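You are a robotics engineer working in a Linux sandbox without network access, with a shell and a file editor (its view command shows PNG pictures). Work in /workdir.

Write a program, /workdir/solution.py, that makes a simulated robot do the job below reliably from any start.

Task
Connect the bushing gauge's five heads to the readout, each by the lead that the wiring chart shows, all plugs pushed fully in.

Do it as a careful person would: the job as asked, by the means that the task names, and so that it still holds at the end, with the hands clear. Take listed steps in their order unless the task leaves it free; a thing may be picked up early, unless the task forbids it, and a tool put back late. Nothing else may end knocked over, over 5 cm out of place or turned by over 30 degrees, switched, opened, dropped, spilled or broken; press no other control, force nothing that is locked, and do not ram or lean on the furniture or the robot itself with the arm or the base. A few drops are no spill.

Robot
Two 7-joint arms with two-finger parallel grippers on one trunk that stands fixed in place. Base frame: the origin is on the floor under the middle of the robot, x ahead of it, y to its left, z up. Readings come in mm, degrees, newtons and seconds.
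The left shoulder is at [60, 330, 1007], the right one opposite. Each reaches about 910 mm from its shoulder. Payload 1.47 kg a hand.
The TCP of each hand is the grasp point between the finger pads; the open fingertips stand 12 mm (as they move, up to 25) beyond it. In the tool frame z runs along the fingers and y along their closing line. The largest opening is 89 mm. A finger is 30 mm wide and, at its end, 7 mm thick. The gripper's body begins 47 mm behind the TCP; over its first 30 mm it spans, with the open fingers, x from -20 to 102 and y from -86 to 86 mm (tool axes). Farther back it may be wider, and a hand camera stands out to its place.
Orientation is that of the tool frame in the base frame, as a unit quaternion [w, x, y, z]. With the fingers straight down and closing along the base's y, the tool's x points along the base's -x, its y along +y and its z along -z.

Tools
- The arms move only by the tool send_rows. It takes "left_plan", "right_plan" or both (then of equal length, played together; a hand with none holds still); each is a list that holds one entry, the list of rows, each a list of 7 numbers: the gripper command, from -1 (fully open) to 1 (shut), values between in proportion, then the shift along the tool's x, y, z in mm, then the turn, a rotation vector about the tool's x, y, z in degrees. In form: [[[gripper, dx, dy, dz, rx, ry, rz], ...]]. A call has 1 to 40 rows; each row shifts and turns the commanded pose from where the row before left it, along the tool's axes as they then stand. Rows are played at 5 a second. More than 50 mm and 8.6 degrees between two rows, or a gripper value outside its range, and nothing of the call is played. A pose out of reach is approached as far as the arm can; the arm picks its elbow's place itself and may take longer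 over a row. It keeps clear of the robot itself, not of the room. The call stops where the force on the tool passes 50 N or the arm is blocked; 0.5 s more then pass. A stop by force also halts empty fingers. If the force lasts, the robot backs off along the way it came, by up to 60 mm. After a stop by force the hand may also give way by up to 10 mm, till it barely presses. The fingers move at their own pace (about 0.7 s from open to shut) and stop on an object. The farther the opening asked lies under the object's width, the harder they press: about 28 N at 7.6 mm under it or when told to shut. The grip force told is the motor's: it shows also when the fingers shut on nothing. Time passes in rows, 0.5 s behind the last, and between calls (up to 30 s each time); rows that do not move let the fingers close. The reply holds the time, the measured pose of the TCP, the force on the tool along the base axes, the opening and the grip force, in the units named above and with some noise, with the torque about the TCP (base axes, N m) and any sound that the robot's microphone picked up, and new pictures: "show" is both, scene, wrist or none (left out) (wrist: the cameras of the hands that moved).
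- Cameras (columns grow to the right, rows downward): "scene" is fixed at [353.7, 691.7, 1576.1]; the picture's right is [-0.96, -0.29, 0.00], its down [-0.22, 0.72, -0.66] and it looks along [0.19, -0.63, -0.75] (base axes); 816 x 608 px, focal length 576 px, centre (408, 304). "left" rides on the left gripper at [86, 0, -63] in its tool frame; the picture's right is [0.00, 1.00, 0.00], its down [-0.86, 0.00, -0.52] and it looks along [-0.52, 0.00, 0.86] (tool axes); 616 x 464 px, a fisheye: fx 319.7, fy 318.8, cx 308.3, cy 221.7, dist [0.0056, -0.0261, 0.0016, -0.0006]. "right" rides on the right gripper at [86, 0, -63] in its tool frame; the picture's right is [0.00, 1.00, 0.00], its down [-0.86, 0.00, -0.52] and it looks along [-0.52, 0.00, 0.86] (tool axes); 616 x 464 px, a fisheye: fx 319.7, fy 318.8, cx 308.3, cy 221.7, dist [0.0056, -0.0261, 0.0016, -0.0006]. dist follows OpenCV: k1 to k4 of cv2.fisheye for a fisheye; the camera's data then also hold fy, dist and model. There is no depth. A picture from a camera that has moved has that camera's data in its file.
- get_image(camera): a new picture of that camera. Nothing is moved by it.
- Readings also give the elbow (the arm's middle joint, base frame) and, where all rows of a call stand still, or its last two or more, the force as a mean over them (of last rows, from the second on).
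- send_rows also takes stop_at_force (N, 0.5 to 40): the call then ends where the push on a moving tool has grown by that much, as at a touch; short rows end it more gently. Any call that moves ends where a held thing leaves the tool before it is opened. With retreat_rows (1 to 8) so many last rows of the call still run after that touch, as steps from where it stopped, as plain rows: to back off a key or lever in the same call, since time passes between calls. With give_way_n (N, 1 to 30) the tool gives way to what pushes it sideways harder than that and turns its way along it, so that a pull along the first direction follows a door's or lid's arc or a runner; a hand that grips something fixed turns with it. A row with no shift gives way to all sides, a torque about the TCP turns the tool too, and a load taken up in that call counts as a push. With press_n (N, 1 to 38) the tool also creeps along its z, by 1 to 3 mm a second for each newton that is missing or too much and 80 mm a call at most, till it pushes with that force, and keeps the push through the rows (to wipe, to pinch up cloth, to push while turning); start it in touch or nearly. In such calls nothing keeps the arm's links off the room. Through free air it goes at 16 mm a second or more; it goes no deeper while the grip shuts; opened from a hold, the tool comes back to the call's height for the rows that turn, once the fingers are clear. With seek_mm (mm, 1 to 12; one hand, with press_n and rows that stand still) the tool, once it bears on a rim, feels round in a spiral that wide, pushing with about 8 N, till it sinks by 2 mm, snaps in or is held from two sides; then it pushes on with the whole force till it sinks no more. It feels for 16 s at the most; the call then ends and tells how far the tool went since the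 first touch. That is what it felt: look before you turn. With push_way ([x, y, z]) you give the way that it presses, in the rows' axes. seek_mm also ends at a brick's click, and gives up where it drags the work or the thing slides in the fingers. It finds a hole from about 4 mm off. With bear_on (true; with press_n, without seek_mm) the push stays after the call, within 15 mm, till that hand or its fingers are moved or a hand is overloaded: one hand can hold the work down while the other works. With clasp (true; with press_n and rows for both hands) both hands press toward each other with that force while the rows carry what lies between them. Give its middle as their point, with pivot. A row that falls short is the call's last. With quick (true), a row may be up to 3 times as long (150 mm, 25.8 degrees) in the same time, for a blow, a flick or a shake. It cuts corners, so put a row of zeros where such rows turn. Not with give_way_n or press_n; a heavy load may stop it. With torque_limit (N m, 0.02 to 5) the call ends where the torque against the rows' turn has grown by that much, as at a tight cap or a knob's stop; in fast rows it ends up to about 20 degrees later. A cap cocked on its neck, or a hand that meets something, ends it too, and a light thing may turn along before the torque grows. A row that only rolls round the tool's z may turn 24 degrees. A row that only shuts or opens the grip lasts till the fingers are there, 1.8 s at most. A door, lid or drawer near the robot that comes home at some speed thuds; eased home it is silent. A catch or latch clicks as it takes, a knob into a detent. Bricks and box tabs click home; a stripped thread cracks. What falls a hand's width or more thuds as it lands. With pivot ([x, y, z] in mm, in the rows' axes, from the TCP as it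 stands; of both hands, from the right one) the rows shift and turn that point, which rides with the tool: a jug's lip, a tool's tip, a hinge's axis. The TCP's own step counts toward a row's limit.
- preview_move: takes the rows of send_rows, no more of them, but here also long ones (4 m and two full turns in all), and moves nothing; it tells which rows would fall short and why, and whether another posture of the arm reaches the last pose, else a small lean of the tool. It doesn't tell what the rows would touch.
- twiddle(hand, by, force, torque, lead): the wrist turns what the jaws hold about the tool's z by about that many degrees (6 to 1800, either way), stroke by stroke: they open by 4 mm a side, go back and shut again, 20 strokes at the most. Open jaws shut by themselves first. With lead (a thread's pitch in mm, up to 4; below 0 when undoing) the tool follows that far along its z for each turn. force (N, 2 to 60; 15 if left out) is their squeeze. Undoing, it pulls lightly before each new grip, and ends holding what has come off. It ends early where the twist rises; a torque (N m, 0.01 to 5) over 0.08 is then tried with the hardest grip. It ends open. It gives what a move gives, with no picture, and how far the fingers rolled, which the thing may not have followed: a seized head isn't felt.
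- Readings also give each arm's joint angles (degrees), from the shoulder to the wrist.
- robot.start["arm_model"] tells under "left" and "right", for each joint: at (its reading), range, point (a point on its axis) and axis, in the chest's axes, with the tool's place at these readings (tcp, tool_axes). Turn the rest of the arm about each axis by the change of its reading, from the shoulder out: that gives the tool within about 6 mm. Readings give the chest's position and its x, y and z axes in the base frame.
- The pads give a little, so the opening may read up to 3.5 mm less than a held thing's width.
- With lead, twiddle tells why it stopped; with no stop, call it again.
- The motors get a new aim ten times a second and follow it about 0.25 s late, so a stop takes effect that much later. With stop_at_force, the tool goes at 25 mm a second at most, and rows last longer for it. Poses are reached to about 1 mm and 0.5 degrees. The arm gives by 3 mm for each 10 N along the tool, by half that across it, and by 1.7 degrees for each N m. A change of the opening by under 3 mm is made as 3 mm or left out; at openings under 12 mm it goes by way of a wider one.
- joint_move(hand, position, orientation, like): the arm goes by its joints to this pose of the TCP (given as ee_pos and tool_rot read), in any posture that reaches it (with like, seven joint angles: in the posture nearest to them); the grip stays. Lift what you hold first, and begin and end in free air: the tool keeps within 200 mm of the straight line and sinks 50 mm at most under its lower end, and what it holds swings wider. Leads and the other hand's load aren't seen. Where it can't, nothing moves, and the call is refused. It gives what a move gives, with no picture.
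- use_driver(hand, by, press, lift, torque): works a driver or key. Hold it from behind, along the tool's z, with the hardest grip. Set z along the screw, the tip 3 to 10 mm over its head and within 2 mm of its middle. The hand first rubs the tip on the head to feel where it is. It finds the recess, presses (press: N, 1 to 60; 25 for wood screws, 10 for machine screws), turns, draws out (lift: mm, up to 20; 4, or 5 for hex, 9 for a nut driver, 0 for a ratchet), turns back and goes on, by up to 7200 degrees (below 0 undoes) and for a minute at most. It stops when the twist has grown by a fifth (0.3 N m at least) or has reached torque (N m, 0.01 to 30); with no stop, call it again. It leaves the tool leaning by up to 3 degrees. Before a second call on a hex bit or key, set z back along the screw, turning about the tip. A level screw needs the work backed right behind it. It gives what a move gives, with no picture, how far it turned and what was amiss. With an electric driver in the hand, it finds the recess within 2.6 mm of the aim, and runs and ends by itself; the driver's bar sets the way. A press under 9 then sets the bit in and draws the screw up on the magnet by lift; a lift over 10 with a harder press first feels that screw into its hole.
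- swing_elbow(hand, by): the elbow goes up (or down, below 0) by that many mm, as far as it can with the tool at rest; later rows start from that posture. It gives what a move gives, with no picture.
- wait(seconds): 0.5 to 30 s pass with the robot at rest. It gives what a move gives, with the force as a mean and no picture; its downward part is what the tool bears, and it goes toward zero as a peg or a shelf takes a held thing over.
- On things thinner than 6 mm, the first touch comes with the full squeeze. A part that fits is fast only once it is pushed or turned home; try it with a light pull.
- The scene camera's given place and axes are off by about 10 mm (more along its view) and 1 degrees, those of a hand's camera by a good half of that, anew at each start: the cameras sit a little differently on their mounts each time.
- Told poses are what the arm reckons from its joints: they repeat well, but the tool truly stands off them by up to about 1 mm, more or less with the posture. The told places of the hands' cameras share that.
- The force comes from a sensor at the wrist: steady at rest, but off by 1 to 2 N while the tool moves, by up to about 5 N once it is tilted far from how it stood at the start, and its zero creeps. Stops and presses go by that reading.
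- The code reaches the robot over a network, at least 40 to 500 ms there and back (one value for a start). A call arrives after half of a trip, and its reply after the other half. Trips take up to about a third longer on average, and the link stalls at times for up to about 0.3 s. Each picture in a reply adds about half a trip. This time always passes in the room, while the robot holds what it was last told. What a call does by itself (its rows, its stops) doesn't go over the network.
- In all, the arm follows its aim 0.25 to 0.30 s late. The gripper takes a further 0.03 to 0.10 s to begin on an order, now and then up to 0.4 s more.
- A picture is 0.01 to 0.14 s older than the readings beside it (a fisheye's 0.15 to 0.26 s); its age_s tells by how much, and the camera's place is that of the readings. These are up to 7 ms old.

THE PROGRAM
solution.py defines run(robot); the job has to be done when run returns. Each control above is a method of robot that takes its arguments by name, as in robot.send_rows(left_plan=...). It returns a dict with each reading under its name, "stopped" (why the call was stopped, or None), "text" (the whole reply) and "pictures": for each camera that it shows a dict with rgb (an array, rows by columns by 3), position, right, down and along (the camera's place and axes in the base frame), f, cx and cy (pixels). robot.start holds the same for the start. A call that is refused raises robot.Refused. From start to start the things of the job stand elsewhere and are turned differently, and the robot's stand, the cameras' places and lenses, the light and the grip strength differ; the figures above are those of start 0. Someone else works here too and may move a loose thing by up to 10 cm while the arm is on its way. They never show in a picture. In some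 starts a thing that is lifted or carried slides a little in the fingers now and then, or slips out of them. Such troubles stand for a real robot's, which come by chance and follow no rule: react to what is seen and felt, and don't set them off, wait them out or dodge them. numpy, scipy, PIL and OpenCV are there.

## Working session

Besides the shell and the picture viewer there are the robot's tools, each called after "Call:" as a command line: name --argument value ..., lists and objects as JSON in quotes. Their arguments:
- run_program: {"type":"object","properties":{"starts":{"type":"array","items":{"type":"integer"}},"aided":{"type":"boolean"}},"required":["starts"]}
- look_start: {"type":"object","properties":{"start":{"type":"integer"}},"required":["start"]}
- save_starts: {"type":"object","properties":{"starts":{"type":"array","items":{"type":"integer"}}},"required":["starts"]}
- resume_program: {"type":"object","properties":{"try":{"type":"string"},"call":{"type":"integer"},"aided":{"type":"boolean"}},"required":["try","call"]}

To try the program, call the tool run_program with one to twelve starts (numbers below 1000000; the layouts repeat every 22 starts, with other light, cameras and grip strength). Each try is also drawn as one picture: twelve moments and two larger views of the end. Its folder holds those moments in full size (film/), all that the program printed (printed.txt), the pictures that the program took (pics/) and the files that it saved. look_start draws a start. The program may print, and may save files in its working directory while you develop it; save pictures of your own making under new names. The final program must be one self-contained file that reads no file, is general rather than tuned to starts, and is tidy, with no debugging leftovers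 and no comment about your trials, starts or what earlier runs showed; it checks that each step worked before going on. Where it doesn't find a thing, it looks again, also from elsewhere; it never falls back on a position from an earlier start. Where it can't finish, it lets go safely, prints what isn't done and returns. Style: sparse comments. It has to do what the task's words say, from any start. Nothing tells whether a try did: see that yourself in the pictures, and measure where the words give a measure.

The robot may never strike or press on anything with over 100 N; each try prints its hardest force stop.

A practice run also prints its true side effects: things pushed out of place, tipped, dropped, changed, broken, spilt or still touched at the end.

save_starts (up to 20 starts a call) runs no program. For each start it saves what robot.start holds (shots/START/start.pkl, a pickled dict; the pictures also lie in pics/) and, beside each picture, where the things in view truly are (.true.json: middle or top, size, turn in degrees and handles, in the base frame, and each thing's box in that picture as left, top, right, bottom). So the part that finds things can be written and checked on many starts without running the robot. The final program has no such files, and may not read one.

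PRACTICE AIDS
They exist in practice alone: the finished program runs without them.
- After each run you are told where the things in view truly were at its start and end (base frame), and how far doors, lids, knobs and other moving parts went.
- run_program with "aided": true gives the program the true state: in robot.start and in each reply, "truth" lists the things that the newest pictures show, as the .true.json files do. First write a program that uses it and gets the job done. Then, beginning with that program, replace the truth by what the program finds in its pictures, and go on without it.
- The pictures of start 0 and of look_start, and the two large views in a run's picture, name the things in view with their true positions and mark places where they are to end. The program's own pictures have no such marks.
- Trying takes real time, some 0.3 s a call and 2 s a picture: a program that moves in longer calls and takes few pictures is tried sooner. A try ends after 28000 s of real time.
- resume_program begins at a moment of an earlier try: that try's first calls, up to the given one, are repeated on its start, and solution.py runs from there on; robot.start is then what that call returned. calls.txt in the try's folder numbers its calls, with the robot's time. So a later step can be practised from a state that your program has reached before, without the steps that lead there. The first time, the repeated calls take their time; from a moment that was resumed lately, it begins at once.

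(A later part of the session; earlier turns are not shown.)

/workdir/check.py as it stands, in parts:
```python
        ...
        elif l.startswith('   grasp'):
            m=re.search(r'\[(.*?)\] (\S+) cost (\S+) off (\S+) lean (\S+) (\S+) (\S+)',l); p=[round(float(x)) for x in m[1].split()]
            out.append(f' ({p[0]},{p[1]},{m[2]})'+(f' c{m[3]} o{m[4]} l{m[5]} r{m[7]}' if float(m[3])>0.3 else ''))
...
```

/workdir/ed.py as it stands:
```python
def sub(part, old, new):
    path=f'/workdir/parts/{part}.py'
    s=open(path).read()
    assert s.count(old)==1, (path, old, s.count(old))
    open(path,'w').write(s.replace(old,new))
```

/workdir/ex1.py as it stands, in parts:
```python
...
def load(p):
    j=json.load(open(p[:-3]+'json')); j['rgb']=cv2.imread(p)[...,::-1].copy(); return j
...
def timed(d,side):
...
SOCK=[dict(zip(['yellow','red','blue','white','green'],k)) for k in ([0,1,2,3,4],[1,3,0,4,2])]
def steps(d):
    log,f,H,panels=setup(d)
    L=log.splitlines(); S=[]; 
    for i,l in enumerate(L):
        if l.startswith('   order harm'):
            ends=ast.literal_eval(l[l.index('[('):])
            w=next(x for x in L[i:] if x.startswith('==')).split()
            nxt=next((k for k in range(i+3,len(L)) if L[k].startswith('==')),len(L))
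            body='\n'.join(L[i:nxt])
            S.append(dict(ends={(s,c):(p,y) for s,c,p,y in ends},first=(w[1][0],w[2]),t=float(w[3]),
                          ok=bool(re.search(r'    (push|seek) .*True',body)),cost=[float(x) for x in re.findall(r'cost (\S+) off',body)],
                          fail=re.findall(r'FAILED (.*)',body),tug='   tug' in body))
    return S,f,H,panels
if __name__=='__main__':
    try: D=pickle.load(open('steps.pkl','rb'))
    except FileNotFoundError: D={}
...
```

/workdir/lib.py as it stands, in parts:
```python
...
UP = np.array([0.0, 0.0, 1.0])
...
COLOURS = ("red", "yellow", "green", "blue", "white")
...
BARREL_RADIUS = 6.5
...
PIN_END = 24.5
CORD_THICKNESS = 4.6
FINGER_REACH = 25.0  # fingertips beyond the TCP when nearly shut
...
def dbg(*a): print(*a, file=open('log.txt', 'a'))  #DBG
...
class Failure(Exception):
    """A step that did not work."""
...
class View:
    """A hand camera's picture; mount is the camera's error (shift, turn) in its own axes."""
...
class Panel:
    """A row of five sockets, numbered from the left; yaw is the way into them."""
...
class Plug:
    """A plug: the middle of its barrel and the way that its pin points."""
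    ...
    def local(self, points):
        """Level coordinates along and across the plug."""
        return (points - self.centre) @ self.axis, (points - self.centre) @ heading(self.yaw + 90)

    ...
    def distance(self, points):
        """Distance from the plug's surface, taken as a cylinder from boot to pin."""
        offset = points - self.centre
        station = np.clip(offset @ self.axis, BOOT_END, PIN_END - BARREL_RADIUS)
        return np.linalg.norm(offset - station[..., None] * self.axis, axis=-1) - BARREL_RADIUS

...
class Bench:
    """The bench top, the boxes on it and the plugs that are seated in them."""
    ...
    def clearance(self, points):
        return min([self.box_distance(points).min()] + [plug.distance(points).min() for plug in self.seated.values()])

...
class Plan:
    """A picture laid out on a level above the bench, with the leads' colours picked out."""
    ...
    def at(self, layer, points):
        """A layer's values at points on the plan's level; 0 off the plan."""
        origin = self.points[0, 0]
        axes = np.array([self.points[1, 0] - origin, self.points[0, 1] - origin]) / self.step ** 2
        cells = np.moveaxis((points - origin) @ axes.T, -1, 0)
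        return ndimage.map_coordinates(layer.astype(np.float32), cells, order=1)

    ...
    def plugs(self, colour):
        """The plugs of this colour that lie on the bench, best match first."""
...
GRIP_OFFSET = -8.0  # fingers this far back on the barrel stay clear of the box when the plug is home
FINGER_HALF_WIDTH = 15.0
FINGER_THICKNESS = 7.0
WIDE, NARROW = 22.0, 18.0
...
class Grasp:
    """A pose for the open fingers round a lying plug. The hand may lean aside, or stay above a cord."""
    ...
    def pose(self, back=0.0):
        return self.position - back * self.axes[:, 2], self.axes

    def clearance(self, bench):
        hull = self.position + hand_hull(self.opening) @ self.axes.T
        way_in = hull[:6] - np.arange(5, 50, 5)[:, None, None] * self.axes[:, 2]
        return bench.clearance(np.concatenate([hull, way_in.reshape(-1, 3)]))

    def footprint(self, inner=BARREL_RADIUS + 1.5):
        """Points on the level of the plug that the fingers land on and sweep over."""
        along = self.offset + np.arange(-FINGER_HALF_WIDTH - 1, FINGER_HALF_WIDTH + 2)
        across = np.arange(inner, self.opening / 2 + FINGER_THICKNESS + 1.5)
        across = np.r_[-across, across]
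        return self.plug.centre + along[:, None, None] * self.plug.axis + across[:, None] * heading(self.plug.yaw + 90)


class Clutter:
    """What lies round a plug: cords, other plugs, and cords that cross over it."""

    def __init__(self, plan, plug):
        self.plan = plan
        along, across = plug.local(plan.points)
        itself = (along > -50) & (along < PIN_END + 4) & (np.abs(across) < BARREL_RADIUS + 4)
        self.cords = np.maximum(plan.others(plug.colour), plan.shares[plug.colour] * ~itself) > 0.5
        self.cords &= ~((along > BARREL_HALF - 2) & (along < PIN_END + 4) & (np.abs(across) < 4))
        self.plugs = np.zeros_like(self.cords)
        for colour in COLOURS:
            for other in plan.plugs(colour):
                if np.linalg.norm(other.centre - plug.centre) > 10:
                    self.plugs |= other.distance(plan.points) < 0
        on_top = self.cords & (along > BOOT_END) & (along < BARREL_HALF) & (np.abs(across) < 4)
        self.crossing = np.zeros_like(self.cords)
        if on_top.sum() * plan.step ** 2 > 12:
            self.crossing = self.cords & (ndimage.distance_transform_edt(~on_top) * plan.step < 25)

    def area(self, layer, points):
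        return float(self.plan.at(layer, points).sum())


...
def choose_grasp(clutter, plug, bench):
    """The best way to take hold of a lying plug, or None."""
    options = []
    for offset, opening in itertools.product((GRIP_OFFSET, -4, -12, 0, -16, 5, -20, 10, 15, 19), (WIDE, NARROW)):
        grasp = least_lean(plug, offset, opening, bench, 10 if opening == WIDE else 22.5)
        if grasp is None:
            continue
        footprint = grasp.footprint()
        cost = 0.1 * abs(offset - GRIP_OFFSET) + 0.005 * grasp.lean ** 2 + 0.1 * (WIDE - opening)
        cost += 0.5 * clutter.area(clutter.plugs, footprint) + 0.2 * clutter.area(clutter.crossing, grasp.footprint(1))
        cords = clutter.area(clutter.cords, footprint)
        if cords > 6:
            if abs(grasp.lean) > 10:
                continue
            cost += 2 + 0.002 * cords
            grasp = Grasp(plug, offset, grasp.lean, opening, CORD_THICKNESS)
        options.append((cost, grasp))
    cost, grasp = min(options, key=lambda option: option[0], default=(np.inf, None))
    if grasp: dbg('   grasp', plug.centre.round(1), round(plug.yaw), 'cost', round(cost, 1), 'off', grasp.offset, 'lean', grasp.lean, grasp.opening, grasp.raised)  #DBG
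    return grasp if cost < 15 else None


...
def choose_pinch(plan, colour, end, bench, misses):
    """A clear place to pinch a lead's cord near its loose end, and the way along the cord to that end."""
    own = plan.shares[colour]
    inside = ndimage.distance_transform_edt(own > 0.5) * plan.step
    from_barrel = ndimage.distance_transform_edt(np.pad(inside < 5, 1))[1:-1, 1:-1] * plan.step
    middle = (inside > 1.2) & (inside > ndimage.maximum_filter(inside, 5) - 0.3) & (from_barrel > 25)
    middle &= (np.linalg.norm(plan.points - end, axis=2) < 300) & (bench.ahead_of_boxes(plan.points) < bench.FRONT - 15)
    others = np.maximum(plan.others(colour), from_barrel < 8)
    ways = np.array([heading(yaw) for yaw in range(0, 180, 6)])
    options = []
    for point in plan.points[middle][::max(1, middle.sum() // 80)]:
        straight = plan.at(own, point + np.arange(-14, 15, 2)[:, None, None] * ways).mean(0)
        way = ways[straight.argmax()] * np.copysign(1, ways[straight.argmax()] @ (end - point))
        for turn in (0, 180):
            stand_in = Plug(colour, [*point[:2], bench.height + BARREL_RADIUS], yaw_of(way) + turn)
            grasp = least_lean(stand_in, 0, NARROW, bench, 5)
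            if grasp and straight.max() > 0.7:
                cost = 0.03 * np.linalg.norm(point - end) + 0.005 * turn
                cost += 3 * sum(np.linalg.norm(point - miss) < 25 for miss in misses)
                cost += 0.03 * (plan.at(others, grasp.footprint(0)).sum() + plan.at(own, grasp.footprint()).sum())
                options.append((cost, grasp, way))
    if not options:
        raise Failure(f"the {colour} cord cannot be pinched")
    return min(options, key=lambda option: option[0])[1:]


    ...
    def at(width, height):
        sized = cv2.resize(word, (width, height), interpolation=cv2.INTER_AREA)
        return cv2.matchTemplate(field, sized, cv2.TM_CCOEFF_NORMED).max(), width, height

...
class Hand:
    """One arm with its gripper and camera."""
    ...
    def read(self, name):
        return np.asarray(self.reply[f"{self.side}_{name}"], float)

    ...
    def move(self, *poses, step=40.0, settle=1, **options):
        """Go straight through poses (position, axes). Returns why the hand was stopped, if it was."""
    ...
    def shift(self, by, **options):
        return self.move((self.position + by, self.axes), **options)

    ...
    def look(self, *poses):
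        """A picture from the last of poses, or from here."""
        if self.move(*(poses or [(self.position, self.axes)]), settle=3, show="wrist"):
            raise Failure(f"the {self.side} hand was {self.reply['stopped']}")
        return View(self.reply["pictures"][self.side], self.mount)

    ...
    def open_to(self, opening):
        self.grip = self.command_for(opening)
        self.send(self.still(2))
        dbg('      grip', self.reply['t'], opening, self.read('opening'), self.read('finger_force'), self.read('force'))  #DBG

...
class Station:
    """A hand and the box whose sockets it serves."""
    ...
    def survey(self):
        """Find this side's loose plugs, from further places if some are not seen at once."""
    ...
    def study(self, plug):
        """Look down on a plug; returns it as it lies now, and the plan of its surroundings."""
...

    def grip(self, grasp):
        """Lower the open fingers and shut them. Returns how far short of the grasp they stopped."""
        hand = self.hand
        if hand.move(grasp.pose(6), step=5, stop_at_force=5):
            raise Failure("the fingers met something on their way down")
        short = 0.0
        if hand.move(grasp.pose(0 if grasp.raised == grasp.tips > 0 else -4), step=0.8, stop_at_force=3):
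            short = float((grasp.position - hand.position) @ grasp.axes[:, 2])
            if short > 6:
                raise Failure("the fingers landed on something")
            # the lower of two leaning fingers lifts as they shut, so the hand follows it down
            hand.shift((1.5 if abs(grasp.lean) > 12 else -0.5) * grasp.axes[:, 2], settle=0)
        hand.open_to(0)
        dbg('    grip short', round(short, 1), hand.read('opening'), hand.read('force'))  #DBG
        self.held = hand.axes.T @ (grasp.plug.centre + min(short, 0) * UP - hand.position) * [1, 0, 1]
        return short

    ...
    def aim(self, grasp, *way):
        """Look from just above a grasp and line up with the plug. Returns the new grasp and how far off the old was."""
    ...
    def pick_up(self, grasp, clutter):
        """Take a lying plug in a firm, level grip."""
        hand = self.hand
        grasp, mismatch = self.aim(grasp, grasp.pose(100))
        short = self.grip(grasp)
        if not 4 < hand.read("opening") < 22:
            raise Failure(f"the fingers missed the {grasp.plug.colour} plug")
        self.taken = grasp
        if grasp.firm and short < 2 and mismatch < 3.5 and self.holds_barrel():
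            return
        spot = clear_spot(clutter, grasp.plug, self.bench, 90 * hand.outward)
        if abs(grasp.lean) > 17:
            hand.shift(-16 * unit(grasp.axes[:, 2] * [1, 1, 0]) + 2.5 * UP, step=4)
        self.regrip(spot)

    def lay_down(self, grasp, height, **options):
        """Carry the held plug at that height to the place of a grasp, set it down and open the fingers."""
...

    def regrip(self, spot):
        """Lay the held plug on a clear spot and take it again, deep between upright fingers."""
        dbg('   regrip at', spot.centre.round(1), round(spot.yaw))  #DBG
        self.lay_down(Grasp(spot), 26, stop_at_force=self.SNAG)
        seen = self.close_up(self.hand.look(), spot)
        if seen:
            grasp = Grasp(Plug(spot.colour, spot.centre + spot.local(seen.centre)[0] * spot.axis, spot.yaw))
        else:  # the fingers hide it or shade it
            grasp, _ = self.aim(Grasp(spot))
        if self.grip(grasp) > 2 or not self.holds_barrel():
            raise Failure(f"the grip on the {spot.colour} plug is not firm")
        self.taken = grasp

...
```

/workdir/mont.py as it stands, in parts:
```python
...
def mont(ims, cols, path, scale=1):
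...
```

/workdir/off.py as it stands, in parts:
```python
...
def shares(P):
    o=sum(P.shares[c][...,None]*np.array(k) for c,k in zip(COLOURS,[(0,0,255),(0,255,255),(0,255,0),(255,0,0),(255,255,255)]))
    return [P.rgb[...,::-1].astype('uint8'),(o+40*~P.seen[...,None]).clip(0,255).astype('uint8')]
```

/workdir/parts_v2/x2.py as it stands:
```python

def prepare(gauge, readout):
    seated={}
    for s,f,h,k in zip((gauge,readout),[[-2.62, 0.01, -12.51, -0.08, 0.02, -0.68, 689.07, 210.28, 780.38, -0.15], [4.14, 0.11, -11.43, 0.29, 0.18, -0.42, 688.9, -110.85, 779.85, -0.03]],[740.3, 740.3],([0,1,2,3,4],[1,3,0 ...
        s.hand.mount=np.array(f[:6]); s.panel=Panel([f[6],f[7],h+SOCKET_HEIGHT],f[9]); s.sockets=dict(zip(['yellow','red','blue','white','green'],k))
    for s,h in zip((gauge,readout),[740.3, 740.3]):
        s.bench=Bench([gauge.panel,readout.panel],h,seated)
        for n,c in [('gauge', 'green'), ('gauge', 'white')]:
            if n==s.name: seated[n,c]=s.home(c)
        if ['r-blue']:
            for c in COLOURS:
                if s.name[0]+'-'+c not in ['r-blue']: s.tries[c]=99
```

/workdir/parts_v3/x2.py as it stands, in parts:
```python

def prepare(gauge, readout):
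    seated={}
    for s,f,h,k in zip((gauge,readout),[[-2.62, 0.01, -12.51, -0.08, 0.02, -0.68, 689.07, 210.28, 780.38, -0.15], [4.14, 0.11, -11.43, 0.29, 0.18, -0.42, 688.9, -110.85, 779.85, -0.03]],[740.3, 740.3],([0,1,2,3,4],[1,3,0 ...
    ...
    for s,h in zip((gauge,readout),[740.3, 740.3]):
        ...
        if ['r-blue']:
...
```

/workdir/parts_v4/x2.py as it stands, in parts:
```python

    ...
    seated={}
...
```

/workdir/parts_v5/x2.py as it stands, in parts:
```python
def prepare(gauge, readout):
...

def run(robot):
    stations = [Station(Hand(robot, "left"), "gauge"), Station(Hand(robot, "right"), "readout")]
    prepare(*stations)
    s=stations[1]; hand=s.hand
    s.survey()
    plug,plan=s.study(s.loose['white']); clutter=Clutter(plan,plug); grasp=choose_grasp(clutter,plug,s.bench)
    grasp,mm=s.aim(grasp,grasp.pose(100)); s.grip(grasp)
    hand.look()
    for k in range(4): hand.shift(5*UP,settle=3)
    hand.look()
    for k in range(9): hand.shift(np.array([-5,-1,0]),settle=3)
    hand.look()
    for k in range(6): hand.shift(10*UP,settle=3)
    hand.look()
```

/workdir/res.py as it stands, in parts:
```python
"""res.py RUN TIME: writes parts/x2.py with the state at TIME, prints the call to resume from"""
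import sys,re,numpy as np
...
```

View /workdir/v/a.png

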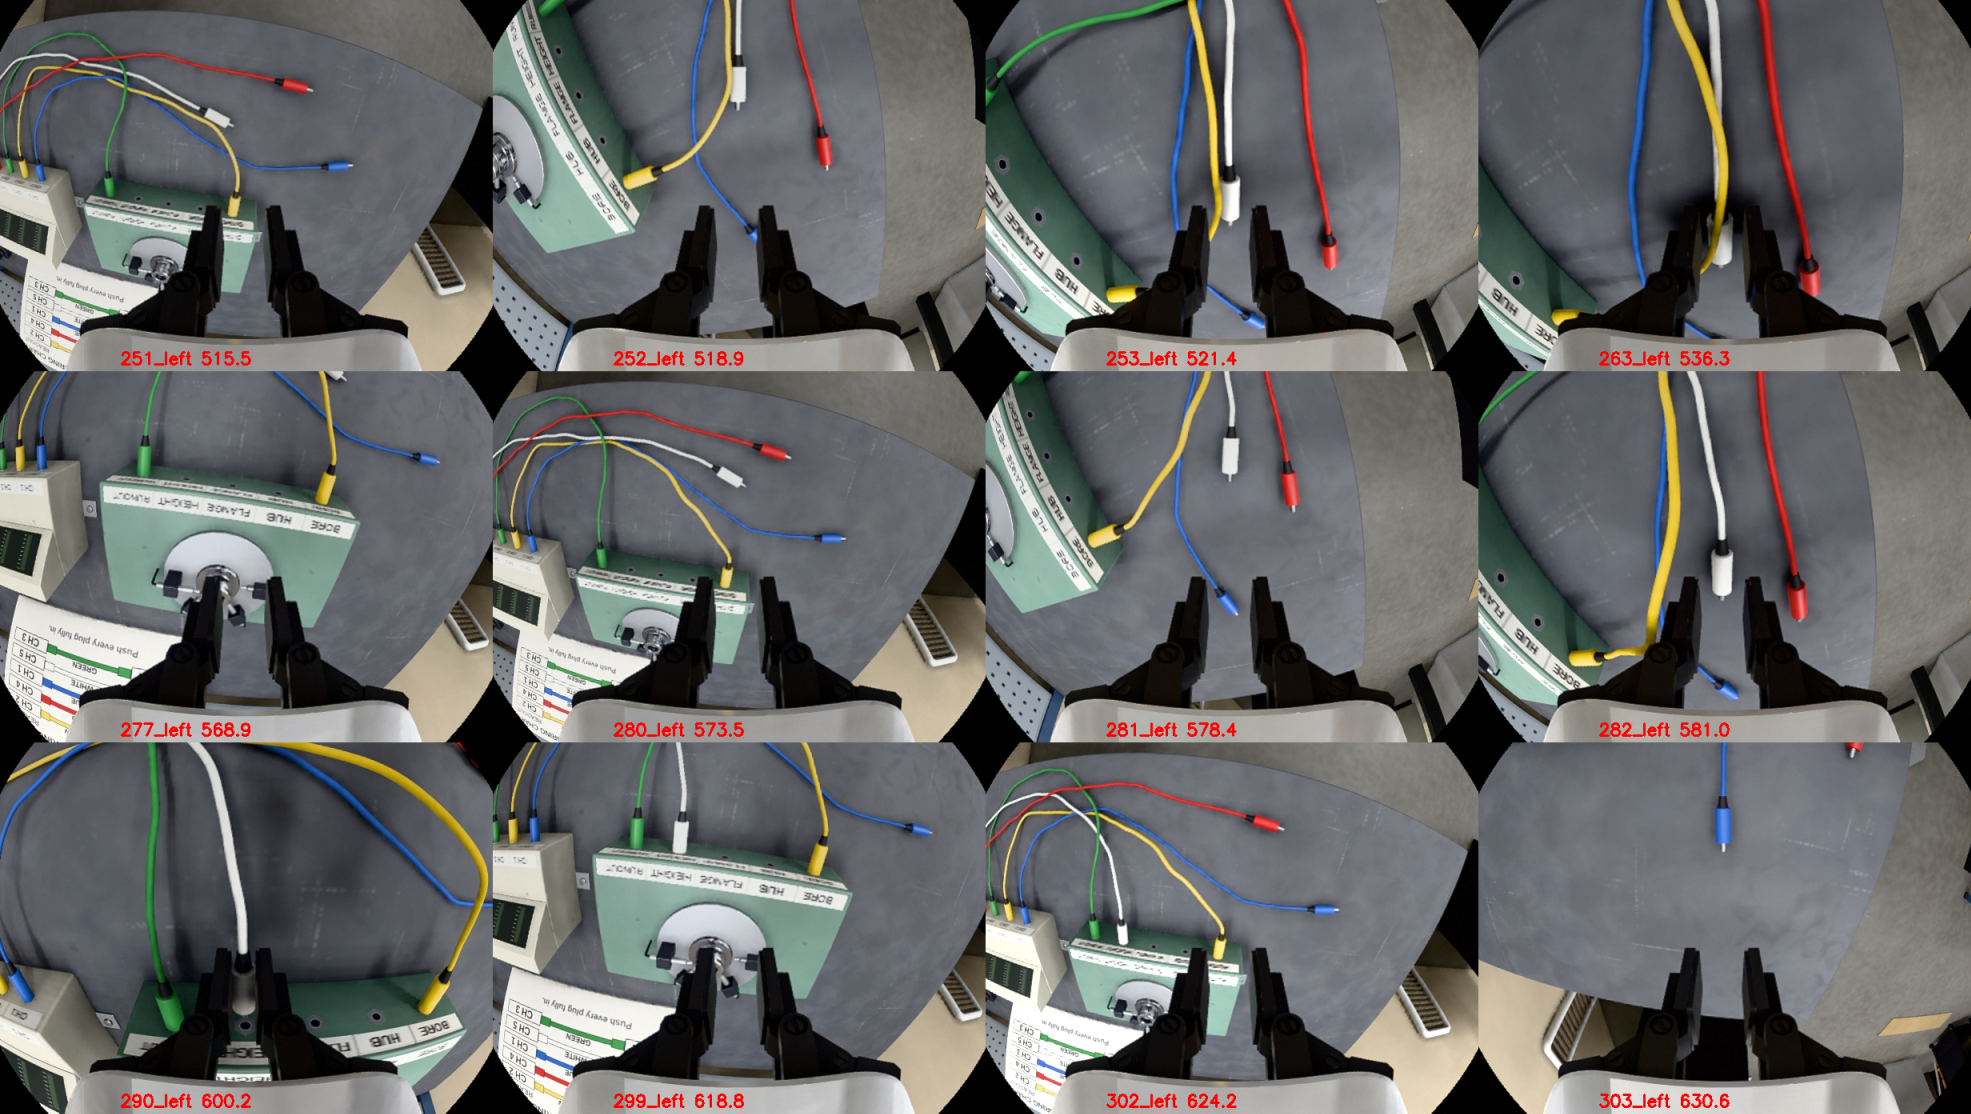

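```bash
cd /workdir && python - <<'EOF'
from ed import sub
sub('p2b','WIDE, NARROW = 22.0, 18.0','WIDE, NARROW, SNUG = 22.0, 18.0, 15.5')
sub('p2b','''        depth = (BARREL_RADIUS - self.tips) / np.cos(np.radians(lean))
        self.position = plug.centre + offset * plug.axis + (depth - FINGER_REACH) * self.axes[:, 2]
        self.firm = depth > 4.5''','''        self.depth = (BARREL_RADIUS - self.tips) / np.cos(np.radians(lean))
        self.position = plug.centre + offset * plug.axis + (self.depth - FINGER_REACH) * self.axes[:, 2]
        self.firm = self.depth > 4.5''')
sub('p5','''        hand = self.hand
        if hand.move(grasp.pose(6), step=5, stop_at_force=5):''','''        hand = self.hand
        if grasp.raised:  # opening on top of the barrel keeps the cords beside it from getting between the fingers
            hand.open_to(0)
            hand.move(grasp.pose(grasp.depth + BARREL_RADIUS), step=1.5, stop_at_force=2)
            hand.open_to(SNUG)
        if hand.move(grasp.pose(6), step=5, stop_at_force=5):''')
EOF
cat > exp.py <<'EOF'
"""exp.py RUN TIME END BODYFILE : builds an experiment that resumes there"""
import sys,subprocess
d,t,end,body=sys.argv[1:5]
print(subprocess.run(['python','res.py',d,t,end],capture_output=True,text=True).stdout.split()[0])
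open('parts/x2.py','a').write(f'''
def run(robot):
    stations = [Station(Hand(robot, "left"), "gauge"), Station(Hand(robot, "right"), "readout")]
    prepare(*stations)
    s=stations[{'gr'.index(end[0])}]; hand=s.hand; colour="{end[2:]}"
'''+''.join('    '+l for l in open(body)))
subprocess.run('python build.py p1 p2 p2b p3 p4 p5 p6 x2',shell=True)
EOF
cat > e1.txt <<'EOF'
s.survey()
plug,plan=s.study(s.loose[colour]); clutter=Clutter(plan,plug); choose_grasp(clutter,plug,s.bench)
grasp=Grasp(plug,raised=CORD_THICKNESS)
grasp,mm=s.aim(grasp,grasp.pose(100))
hand.open_to(0)
hand.move(grasp.pose(grasp.depth + BARREL_RADIUS), step=1.5, stop_at_force=2); hand.look()
hand.open_to(SNUG); hand.look()
hand.move(grasp.pose(0), step=0.8, stop_at_force=3); hand.look()
hand.open_to(0)
hand.shift(20*UP,step=5); hand.look()
hand.shift(np.array([-45,0,0]),step=5,stop_at_force=4); hand.look()
EOF
cat > last.py <<'EOF'
import glob,cv2,sys
from mont import mont
d=sorted(glob.glob('runs/*'))[-1]; n=int(sys.argv[2])
P=sorted(glob.glob(f'{d}/pics/*_{sys.argv[1]}.png'))[-n:]
crop=len(sys.argv)>4
mont([cv2.imread(p)[100:400,150:470] if crop else cv2.imread(p) for p in P],int(sys.argv[3]),'v/a.png',float(sys.argv[4]) if crop else 0.8)
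EOF
python exp.py runs/033_start10 746.3 r-white e1.txt
```

```text
304
```

Call:
resume_program --try "033_start10" --call 304

```text
start 10: the program ran to its end; ended at 775 s after 16 calls; force stops 0; side effects: none; picture: runs/035_start10/film.png
truly, at the start (base frame, mm): yellow lead middle [472.0, -199.0, 743.0]; yellow plug middle [484.0, 96.0, 746.0], turned 175.0 degrees; yellow plug middle [461.0, -493.0, 746.0], turned 8.0 degrees; red lead middle [434.0, -53.0, 743.0]; red plug middle [426.0, 242.0, 746.0], turned 19.0 degrees; red plug middle [442.0, -348.0, 746.0], turned 5.0 degrees; blue lead middle [571.0, -141.0, 744.0]; blue plug middle [603.0, 152.0, 746.0], turned 175.0 degrees; blue plug middle [553.0, -435.0, 746.0], turned 3.0 degrees; white lead middle [542.0, -6.0, 743.0]; white plug middle [563.0, 286.0, 746.0], turned 175.0 degrees; white plug middle [512.0, -297.0, 746.0], turned -4.0 degrees; green lead middle [539.0, -33.0, 743.0]; green plug middle [474.0, 252.0, 746.0], turned -170.0 degrees; green plug middle [608.0, -317.0, 746.0], turned 19.0 degrees; master bushing middle [728.0, 110.0, 831.0], turned -90.0 degrees
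truly, at the end (base frame, mm): yellow lead middle [527.0, -23.0, 762.0]; yellow plug middle [625.0, 199.0, 780.0], turned 92.0 degrees; yellow plug middle [625.0, -165.0, 780.0], turned -8.0 degrees; red lead middle [516.0, -46.0, 758.0]; red plug middle [625.0, 155.0, 780.0], turned 47.0 degrees; red plug middle [625.0, -255.0, 780.0], turned 87.0 degrees; blue lead middle [489.0, -17.0, 755.0]; blue plug middle [625.0, 110.0, 780.0], turned -86.0 degrees; blue plug middle [625.0, -120.0, 780.0], turned -87.0 degrees; white lead middle [559.0, 45.0, 752.0]; white plug middle [625.0, 65.0, 780.0], turned 93.0 degrees; white plug middle [502.0, -163.0, 748.0], turned 177.0 degrees; green lead middle [512.0, -40.0, 753.0]; green plug middle [624.0, 20.0, 779.0], turned -84.0 degrees; green plug middle [625.0, -210.0, 780.0], turned 92.0 degrees; master bushing middle [728.0, 110.0, 831.0], turned -90.0 degrees
```

```bash
cd /workdir && tail -16 $(ls -d runs/* | tail -1)/log.txt | cut -c1-130; python last.py right 6 3 1.5
```

```text
   grasp [ 503.4 -161.9  746.8] 282 cost 2.9 off -8.0 lean 0.0 22.0 4.6
      mv r 754.0 [ 501.7 -154.1  809.9] [-0.4  0.2 -0.4] [ 0.5 -0.3  0. ] 21.6 -39.9  
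    close (array([0.3, 0.2]), np.float64(-0.2), 0.05)
      mv r 755.2 [ 502.  -154.2  791.9] [ 0.1 -0.4 -0.3] [ 0.5 -0.4  0.1] 21.6 -39.2  
      grip 756.4 0 0.0 23.1 [ 0.4 -0.2  0. ]
      mv r 758.9 [ 502.  -154.2  778.3] [ 0.3  0.8 -0.4] [ 0.3 -0.2  0.1] 0.0 -38.7  
      mv r 760.3 [ 502.3 -153.4  777.9] [-0.1 -0.1  0. ] [ 0.6 -0.3  0. ] 0.0 -38.7  
      grip 761.5 15.5 14.8 0.0 [ 0.5 -0.2 -0.1]
      mv r 762.9 [ 502.2 -153.5  777.9] [0. 0. 0.] [ 0.6 -0.2  0.1] 14.8 -38.7  
      mv r 765.4 [ 502.  -154.2  769.9] [0.5 0.5 4.6] [ 0.6 -0.1  1.9] 14.8 -38.3 stopped in row 10 (right hand): the force on the
      mv r 766.8 [ 502.5 -153.7  774.5] [0. 0. 0.] [ 0.6 -0.2  1.7] 14.8 -38.3  
      grip 768.0 0 0.0 21.6 [ 0.6 -1.   6.2]
      mv r 769.0 [ 503.2 -153.5  796.8] [ -0.7  -0.1 -10.8] [ 0.5 -0.1 -0.2] 0.0 -39.0 stopped in row 4 (right hand): the held thi
      mv r 770.4 [ 502.5 -153.6  786. ] [ 0.2 -0.1  0.1] [ 0.5 -0.1 -0.1] 0.0 -39.0  
      mv r 773.2 [ 457.7 -153.7  786.1] [-0.1 -0.6 -0.4] [ 0.5 -0.2 -0.2] 0.0 -35.3  
      mv r 774.6 [ 457.6 -154.3  785.7] [0.1 0.  0. ] [ 0.5 -0.3 -0.1] 0.0 -35.3  
```

View /workdir/v/a.png

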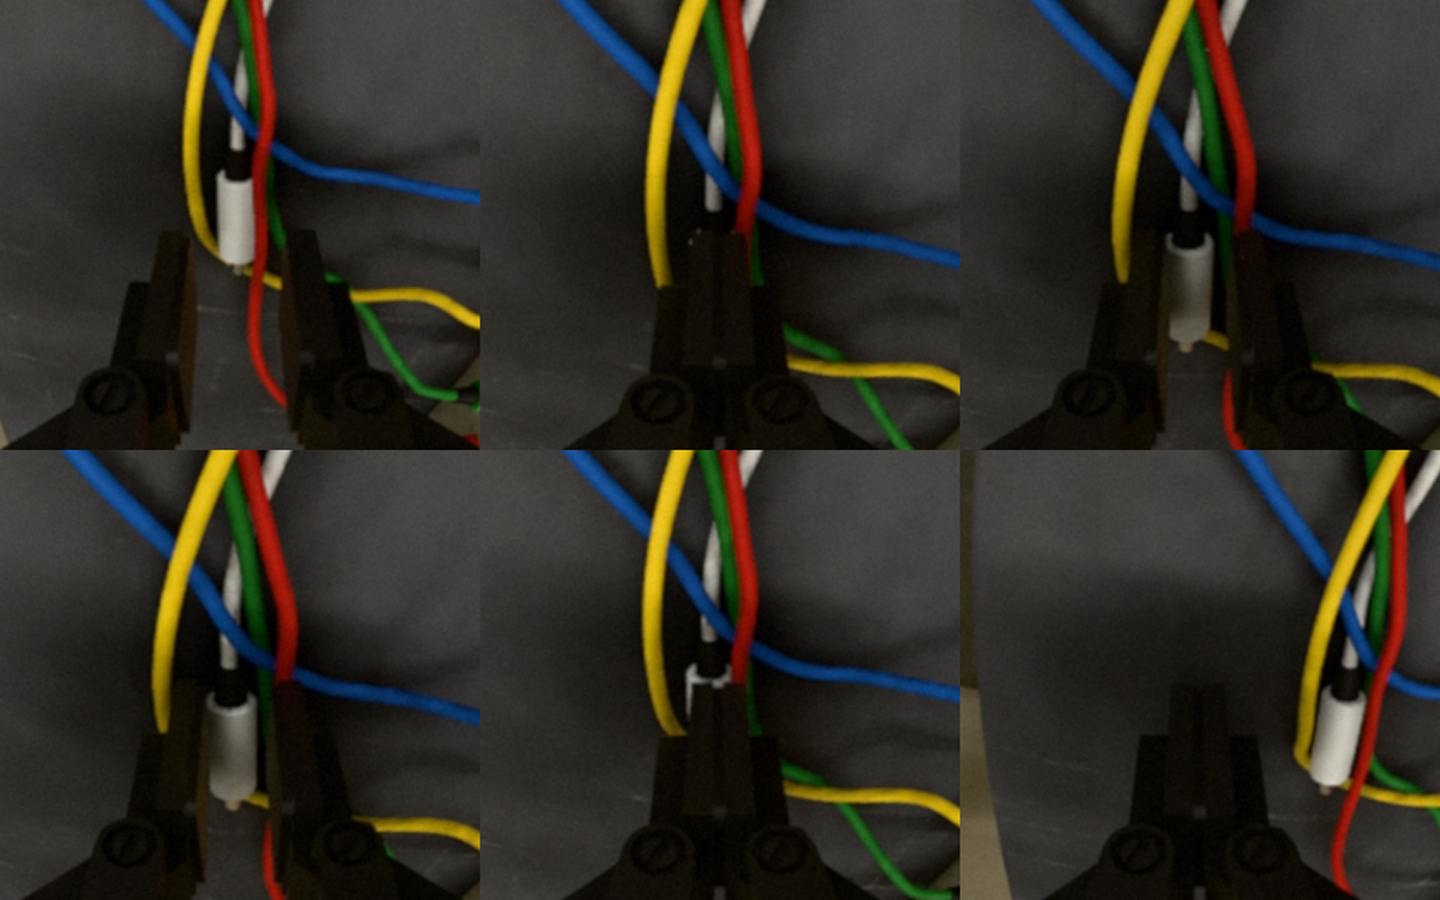

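```bash
cd /workdir && cat > e1.txt <<'EOF'
s.survey()
plug,plan=s.study(s.loose[colour]); clutter=Clutter(plan,plug); choose_grasp(clutter,plug,s.bench)
grasp=Grasp(plug,raised=CORD_THICKNESS)
grasp,mm=s.aim(grasp,grasp.pose(100))
hand.open_to(0)
hand.move(grasp.pose(grasp.depth + BARREL_RADIUS), step=1.5, stop_at_force=2)
for opening in (SNUG,28,40):
    hand.open_to(opening)
    stop=hand.move(grasp.pose(0), step=0.8, stop_at_force=3); hand.look()
    if (grasp.position - hand.position) @ grasp.axes[:, 2]<1.5: break
hand.open_to(0); hand.look()
hand.shift(20*UP,step=5); hand.look()
hand.shift(np.array([-45,0,0]),step=5,stop_at_force=4); hand.look()
EOF
python exp.py runs/033_start10 746.3 r-white e1.txt
```

```text
304
```

Call:
resume_program --try "033_start10" --call 304

```text
start 10: the program ran to its end; ended at 782 s after 21 calls; force stops 0; side effects: gw white lead b is still touched; gw yellow lead is still touched; picture: runs/036_start10/film.png
truly, at the start (base frame, mm): yellow lead middle [472.0, -199.0, 743.0]; yellow plug middle [484.0, 96.0, 746.0], turned 175.0 degrees; yellow plug middle [461.0, -493.0, 746.0], turned 8.0 degrees; red lead middle [434.0, -53.0, 743.0]; red plug middle [426.0, 242.0, 746.0], turned 19.0 degrees; red plug middle [442.0, -348.0, 746.0], turned 5.0 degrees; blue lead middle [571.0, -141.0, 744.0]; blue plug middle [603.0, 152.0, 746.0], turned 175.0 degrees; blue plug middle [553.0, -435.0, 746.0], turned 3.0 degrees; white lead middle [542.0, -6.0, 743.0]; white plug middle [563.0, 286.0, 746.0], turned 175.0 degrees; white plug middle [512.0, -297.0, 746.0], turned -4.0 degrees; green lead middle [539.0, -33.0, 743.0]; green plug middle [474.0, 252.0, 746.0], turned -170.0 degrees; green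 plug middle [608.0, -317.0, 746.0], turned 19.0 degrees; master bushing middle [728.0, 110.0, 831.0], turned -90.0 degrees
truly, at the end (base frame, mm): yellow lead middle [522.0, -22.0, 769.0]; yellow plug middle [625.0, 199.0, 780.0], turned 92.0 degrees; yellow plug middle [625.0, -165.0, 780.0], turned -6.0 degrees; red lead middle [515.0, -44.0, 762.0]; red plug middle [625.0, 155.0, 780.0], turned 45.0 degrees; red plug middle [625.0, -255.0, 780.0], turned 88.0 degrees; blue lead middle [487.0, -15.0, 762.0]; blue plug middle [625.0, 110.0, 780.0], turned -85.0 degrees; blue plug middle [624.0, -121.0, 779.0], turned -93.0 degrees; white lead middle [561.0, 42.0, 754.0]; white plug middle [625.0, 65.0, 780.0], turned 93.0 degrees; white plug middle [493.0, -162.0, 767.0], turned 172.0 degrees; green lead middle [511.0, -39.0, 758.0]; green plug middle [624.0, 20.0, 779.0], turned -84.0 degrees; green plug middle [625.0, -210.0, 780.0], turned 92.0 degrees; master bushing middle [728.0, 110.0, 831.0], turned -90.0 degrees
```

```bash
cd /workdir && tail -16 $(ls -d runs/* | tail -1)/log.txt | cut -c1-130; python last.py right 6 3 1.3
```

```text
      mv r 759.1 [ 502.  -154.2  778.3] [ 0.6 -0.8 -0.2] [ 0.7 -0.1  0. ] 0.0 -38.7  
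      grip 760.3 15.5 14.8 0.1 [ 0.5 -0.5 -0.1]
      mv r 762.7 [ 502.  -154.2  769.9] [ 0.9 -0.   4.3] [ 0.6 -0.5  1.8] 14.8 -38.5 stopped in row 10 (right hand): the force on 
      mv r 764.1 [ 502.9 -154.2  774.2] [0. 0. 0.] [ 0.4 -0.3  1.7] 14.8 -38.5  
      grip 765.3 28 27.6 0.1 [ 0.8 -0.1  0.2]
      mv r 767.1 [ 502.  -154.2  769.9] [0.7 0.2 2.6] [ 0.7 -0.4  1.9] 28.1 -38.3 stopped in row 6 (right hand): the force on the 
      mv r 768.5 [ 502.7 -154.   772.5] [0.  0.  0.1] [ 0.4 -0.3  1.8] 27.6 -38.3  
      grip 769.7 40 39.6 0.1 [ 1.  -0.1  0.2]
      mv r 771.3 [ 502.  -154.2  769.9] [0.4 0.5 1.5] [ 0.6 -0.2  1.4] 39.6 -38.2 stopped in row 5 (right hand): the force on the 
      mv r 772.7 [ 502.4 -153.7  771.4] [0. 0. 0.] [ 0.8 -0.2  1.6] 39.6 -38.2  
      grip 774.1 0 12.8 28.1 [ 1.4 -0.5  2.5]
      mv r 775.4 [ 502.6 -153.7  771.2] [0. 0. 0.] [ 1.3 -0.4  2.4] 12.8 -38.2  
      mv r 777.3 [ 502.6 -153.7  791.2] [-0.5 -0.1 -0.2] [ 0.4 -0.2 -0.5] 12.8 -39.4  
      mv r 778.6 [ 502.1 -153.8  791. ] [0. 0. 0.] [ 0.3 -0.4 -0.5] 12.8 -39.4  
      mv r 780.2 [ 457.1 -153.8  791. ] [33.3  0.4  0.2] [ 0.5 -0.4 -0.4] 12.8 -38.4 stopped in row 5 (right hand): the force on t
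      mv r 781.6 [ 490.4 -153.4  791.2] [ 0.  -0.1  0. ] [ 0.5 -0.2 -0.4] 12.8 -38.4  
```

View /workdir/v/a.png

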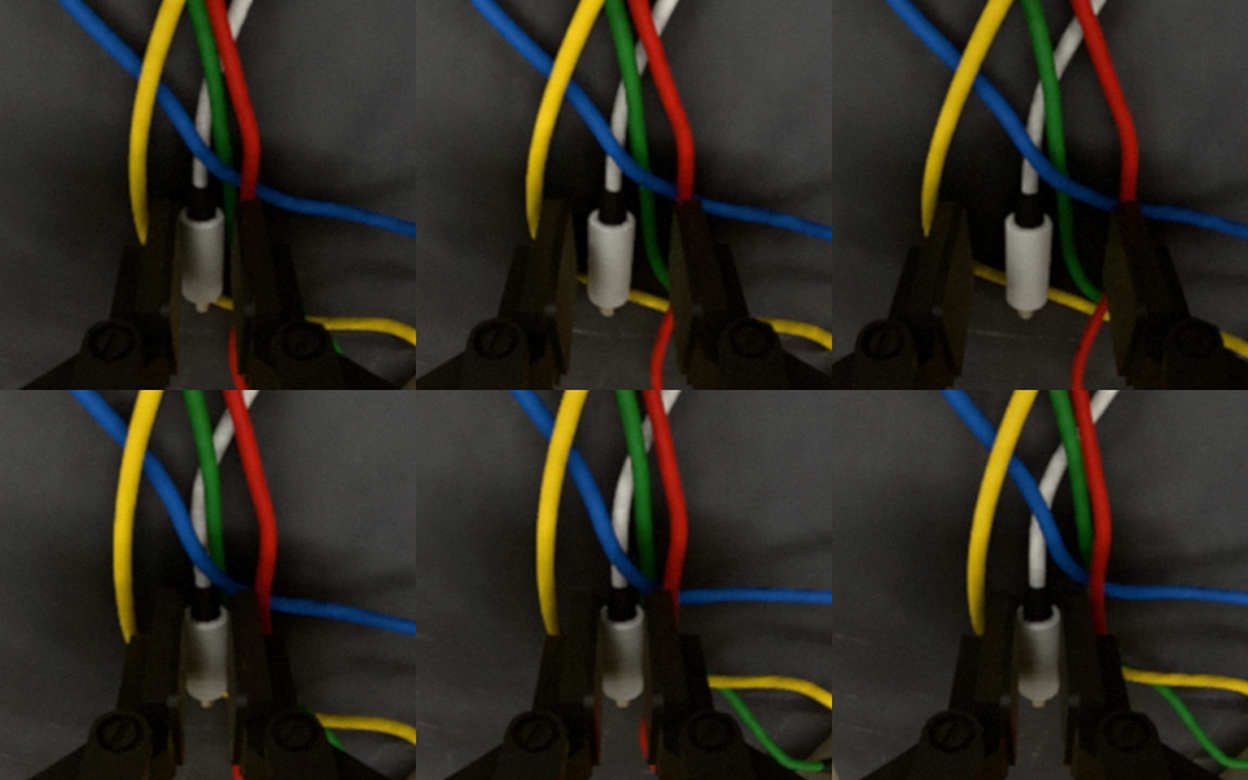

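```bash
cd /workdir && cp lib.py lib_old.py && python - <<'EOF'
from ed import sub
sub('p2b','WIDE, NARROW, SNUG = 22.0, 18.0, 15.5','WIDE, NARROW = 22.0, 18.0\nPARTING = (15.5, 28.0, 40.0)  # openings by which the fingers work their way down between cords')
sub('p2b','''    def footprint(self, inner=BARREL_RADIUS + 1.5):
        """Points on the level of the plug that the fingers land on and sweep over."""
        along = self.offset + np.arange(-FINGER_HALF_WIDTH - 1, FINGER_HALF_WIDTH + 2)
        across = np.arange(inner, self.opening / 2 + FINGER_THICKNESS + 1.5)
        across = np.r_[-across, across]
''','''    def footprint(self, inner=0.5, outer=None):
        """Points on the level of the plug that the fingers land on and sweep over, or a band of them on each side."""
        along = self.offset + np.arange(-FINGER_HALF_WIDTH - 1, FINGER_HALF_WIDTH + 2)
        across = np.arange(inner, outer or self.opening / 2 + FINGER_THICKNESS + 1.5)
        across = np.r_[-across, across]
''')
s=open('parts/p2b.py').read()
a=s.index('class Clutter:'); b=s.index('    def area(self')
s=s[:a]+'''class Clutter:
    """The cords and the other plugs that lie round a plug or on it."""

    def __init__(self, plan, plug):
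        self.plan = plan
        along, across = plug.local(plan.points)
        itself = (along > -50) & (along < PIN_END + 4) & (np.abs(across) < BARREL_RADIUS + 4)
        self.cords, self.plugs = np.zeros_like(itself), np.zeros_like(itself)
        for colour in COLOURS:
            patches = ndimage.label((plan.shares[colour] > 0.5) & ~(itself & (colour == plug.colour)))[0]
            self.cords |= (patches > 0) & np.isin(patches, patches[~itself])  # what is all on the plug is a glint
            for other in plan.plugs(colour):
                if np.linalg.norm(other.centre - plug.centre) > 10:
                    self.plugs |= other.distance(plan.points) < 0

'''+s[b:]
open('parts/p2b.py','w').write(s)
sub('p2b','''        footprint = grasp.footprint()
        cost = 0.1 * abs(offset - GRIP_OFFSET) + 0.005 * grasp.lean ** 2 + 0.1 * (WIDE - opening)
        cost += 0.5 * clutter.area(clutter.plugs, footprint) + 0.2 * clutter.area(clutter.crossing, grasp.footprint(1))
        cords = clutter.area(clutter.cords, footprint)
''','''        cost = 0.1 * abs(offset - GRIP_OFFSET) + 0.005 * grasp.lean ** 2 + 0.1 * (WIDE - opening)
        cost += 0.5 * clutter.area(clutter.plugs, grasp.footprint())
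        cost += clutter.area(clutter.cords, grasp.footprint(outer=2))  # a cord across the barrel cannot be wiped aside
        cords = clutter.area(clutter.cords, grasp.footprint())
''')
sub('p2b','''(plan.at(others, grasp.footprint(0)).sum() + plan.at(own, grasp.footprint()).sum())''','''(plan.at(others, grasp.footprint()).sum() + plan.at(own, grasp.footprint(8)).sum())''')
s=open('parts/p5.py').read()
a=s.index('    def grip(self, grasp):'); b=s.index('        hand.open_to(0)\n        dbg(\'    grip short')
s=s[:a]+'''    def lower(self, grasp):
        """Lower the fingers gently to a grasp, or onto the bench. Returns how far short of the grasp they stopped."""
        hand = self.hand
        if not hand.move(grasp.pose(0 if grasp.raised == grasp.tips > 0 else -4), step=0.8, stop_at_force=3):
            return None
        return float((grasp.position - hand.position) @ grasp.axes[:, 2])

    def part_cords(self, grasp):
        """Come down shut on the barrel and open from there, so that no cord gets between the fingers."""
        hand, short = self.hand, None
        hand.open_to(0)
        hand.move(grasp.pose(grasp.depth + BARREL_RADIUS), step=1.5, stop_at_force=2)
        for opening in PARTING:
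            hand.open_to(opening)
            short = self.lower(grasp)
            if (short or 0) < 1.5 or grasp.clearance(self.bench) < 8:
                break
        return short

    def grip(self, grasp):
        """Lower the open fingers and shut them. Returns how far short of the grasp they stopped."""
        hand = self.hand
        if grasp.raised:
            short = self.part_cords(grasp)
        elif hand.move(grasp.pose(6), step=5, stop_at_force=5):
            raise Failure("the fingers met something on their way down")
        else:
            short = self.lower(grasp)
        if short is None:
            short = 0.0
        elif short > 6:
            raise Failure("the fingers landed on something")
        else:  # the lower of two leaning fingers lifts as they shut, so the hand follows it down
            hand.shift((1.5 if abs(grasp.lean) > 12 else -0.5) * grasp.axes[:, 2], settle=0)
'''+s[b:]
open('parts/p5.py','w').write(s)
sub('p5','''        self.regrip(spot)
''','''        self.regrip(spot, 55 if grasp.raised else 26)
''')
sub('p5','''    def regrip(self, spot):
        """Lay the held plug on a clear spot and take it again, deep between upright fingers."""''','''    def regrip(self, spot, height):
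        """Carry the held plug at that height to a clear spot and take it again there, deep between upright fingers."""''')
sub('p5','self.lay_down(Grasp(spot), 26, stop','self.lay_down(Grasp(spot), height, stop')
EOF
./mk
cat > ex6.py <<'EOF'
import sys,pickle,numpy as np,re,cv2
import lib,lib_old
from ex1 import *
lib_old.dbg=lambda *a:None
D=pickle.load(open('steps.pkl','rb'))
tiles=[];n=0
for d,(S,P,f,H) in D.items():
    L=open(d+'/log.txt').read().splitlines(); pics=[timed(d,'left'),timed(d,'right')]
    seated=[]
    for i,l in enumerate(L):
        if l.startswith('=='): w=l.split(); k='gr'.index(w[1][0]); col=w[2]
        if re.match(r'    (push|seek) .*True',l): seated.append((k,col))
        if l.startswith('      mv'): t=float(l.split()[2])
        if l.startswith('   grasp'):
            m=re.search(r'\[(.*?)\] (\S+) cost',l); c=[float(x) for x in m[1].split()]
            p=[x for x in pics[k] if x[0]<=t+0.1][-1]
            out=[]
            for M in (lib_old,lib):
                panels=[M.Panel(*x) for x in P]
                b=M.Bench(panels,H[k],{(a,b):M.Plug(b,panels[a].sockets[SOCK[a][b]]-15*panels[a].inward,panels[a].yaw) for a,b in seated})
                plan=M.Plan(M.View(load(p[1]),np.array(f[k][:6])),b,c,0,300,300,0.8)
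                plug=M.Plug(col,c,float(m[2])); cl=M.Clutter(plan,plug); g=M.choose_grasp(cl,plug,b)
                out.append(g and (g.offset,float(g.lean),g.opening,g.raised))
            n+=1
            if out[0]!=out[1]:
                print(len(tiles),d[5:],t,col,out,flush=True)
                im=M.Plan(plan.view,b,c,plug.yaw,80,100,0.4).rgb.astype(np.uint8)[...,::-1].copy(); cv2.putText(im,f'{len(tiles)}',(2,14),0,0.5,(0,0,255),2)
                for j,o in enumerate(out):
                    if o: cv2.rectangle(im,(int(100-2.5*(o[2]/2+7))+2*j,int(125-2.5*(o[0]+15))),(int(100+2.5*(o[2]/2+7))+2*j,int(125-2.5*(o[0]-15))),(255,0,255) if j else (255,255,0),1)
                tiles.append(im)
print(n); tiles+=[tiles[0]*0]*(-len(tiles)%8)
cv2.imwrite('v/a.png',np.vstack([np.hstack(tiles[i:i+8]) for i in range(0,len(tiles),8)]))
EOF
time python ex6.py
```

```text
0 025_start11 168.2 white [(-20, 0.0, 18.0, 0.0), (-20, 0.0, 22.0, 0.0)]
1 025_start6 548.2 white [(-16, 12.5, 18.0, 0.0), (-12, 12.5, 18.0, 0.0)]
2 025_start6 763.7 red [(-20, 0.0, 18.0, 4.6), (-20, 0.0, 22.0, 4.6)]
3 026_start10 588.6 yellow [(-20, 0.0, 18.0, 4.6), (-8.0, 0.0, 22.0, 4.6)]
4 026_start6 1168.8 green [None, (5, 0.0, 22.0, 4.6)]
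5 026_start6 1386.2 red [None, (-8.0, 0.0, 22.0, 4.6)]
6 026_start6 1457.6 red [(-20, 0.0, 18.0, 4.6), (-12, 0.0, 22.0, 4.6)]
7 026_start6 1613.3 white [None, (-4, 7.5, 22.0, 4.6)]
8 026_start6 1685.2 white [None, (10, 0.0, 22.0, 4.6)]
9 027_start45 458.0 white [None, (-8.0, 0.0, 22.0, 4.6)]
10 027_start45 496.0 white [None, (-4, 0.0, 22.0, 4.6)]
11 027_start45 542.6 white [None, (15, 0.0, 22.0, 4.6)]
12 027_start47 303.2 red [(-8.0, 0.0, 22.0, 4.6), (5, 0.0, 18.0, 0.0)]
13 027_start51 102.2 green [(-12, 0.0, 22.0, 4.6), (-20, 0.0, 18.0, 0.0)]
14 027_start52 152.5 white [(15, 0.0, 18.0, 0.0), (15, 0.0, 22.0, 0.0)]
15 028_start55 405.7 green [(-16, 0.0, 18.0, 0.0), (-12, 0.0, 18.0, 0.0)]
16 028_start56 105.9 green [(-12, 0.0, 18.0, 0.0), (-8.0, 0.0, 18.0, 0.0)]
17 028_start59 208.4 white [(-12, 0.0, 18.0, 0.0), (-8.0, 0.0, 18.0, 0.0)]Traceback (most recent call last):
  File "/workdir/ex6.py", line 16, in <module>
    p=[x for x in pics[k] if x[0]<=t+0.1][-1]
      ~~~~~~~~~~~~~~~~~~~~~~~~~~~~~~~~~~~^^^^
IndexError: list index out of range

real	3m33.158s
user	3m17.221s
sys	0m16.271s
```

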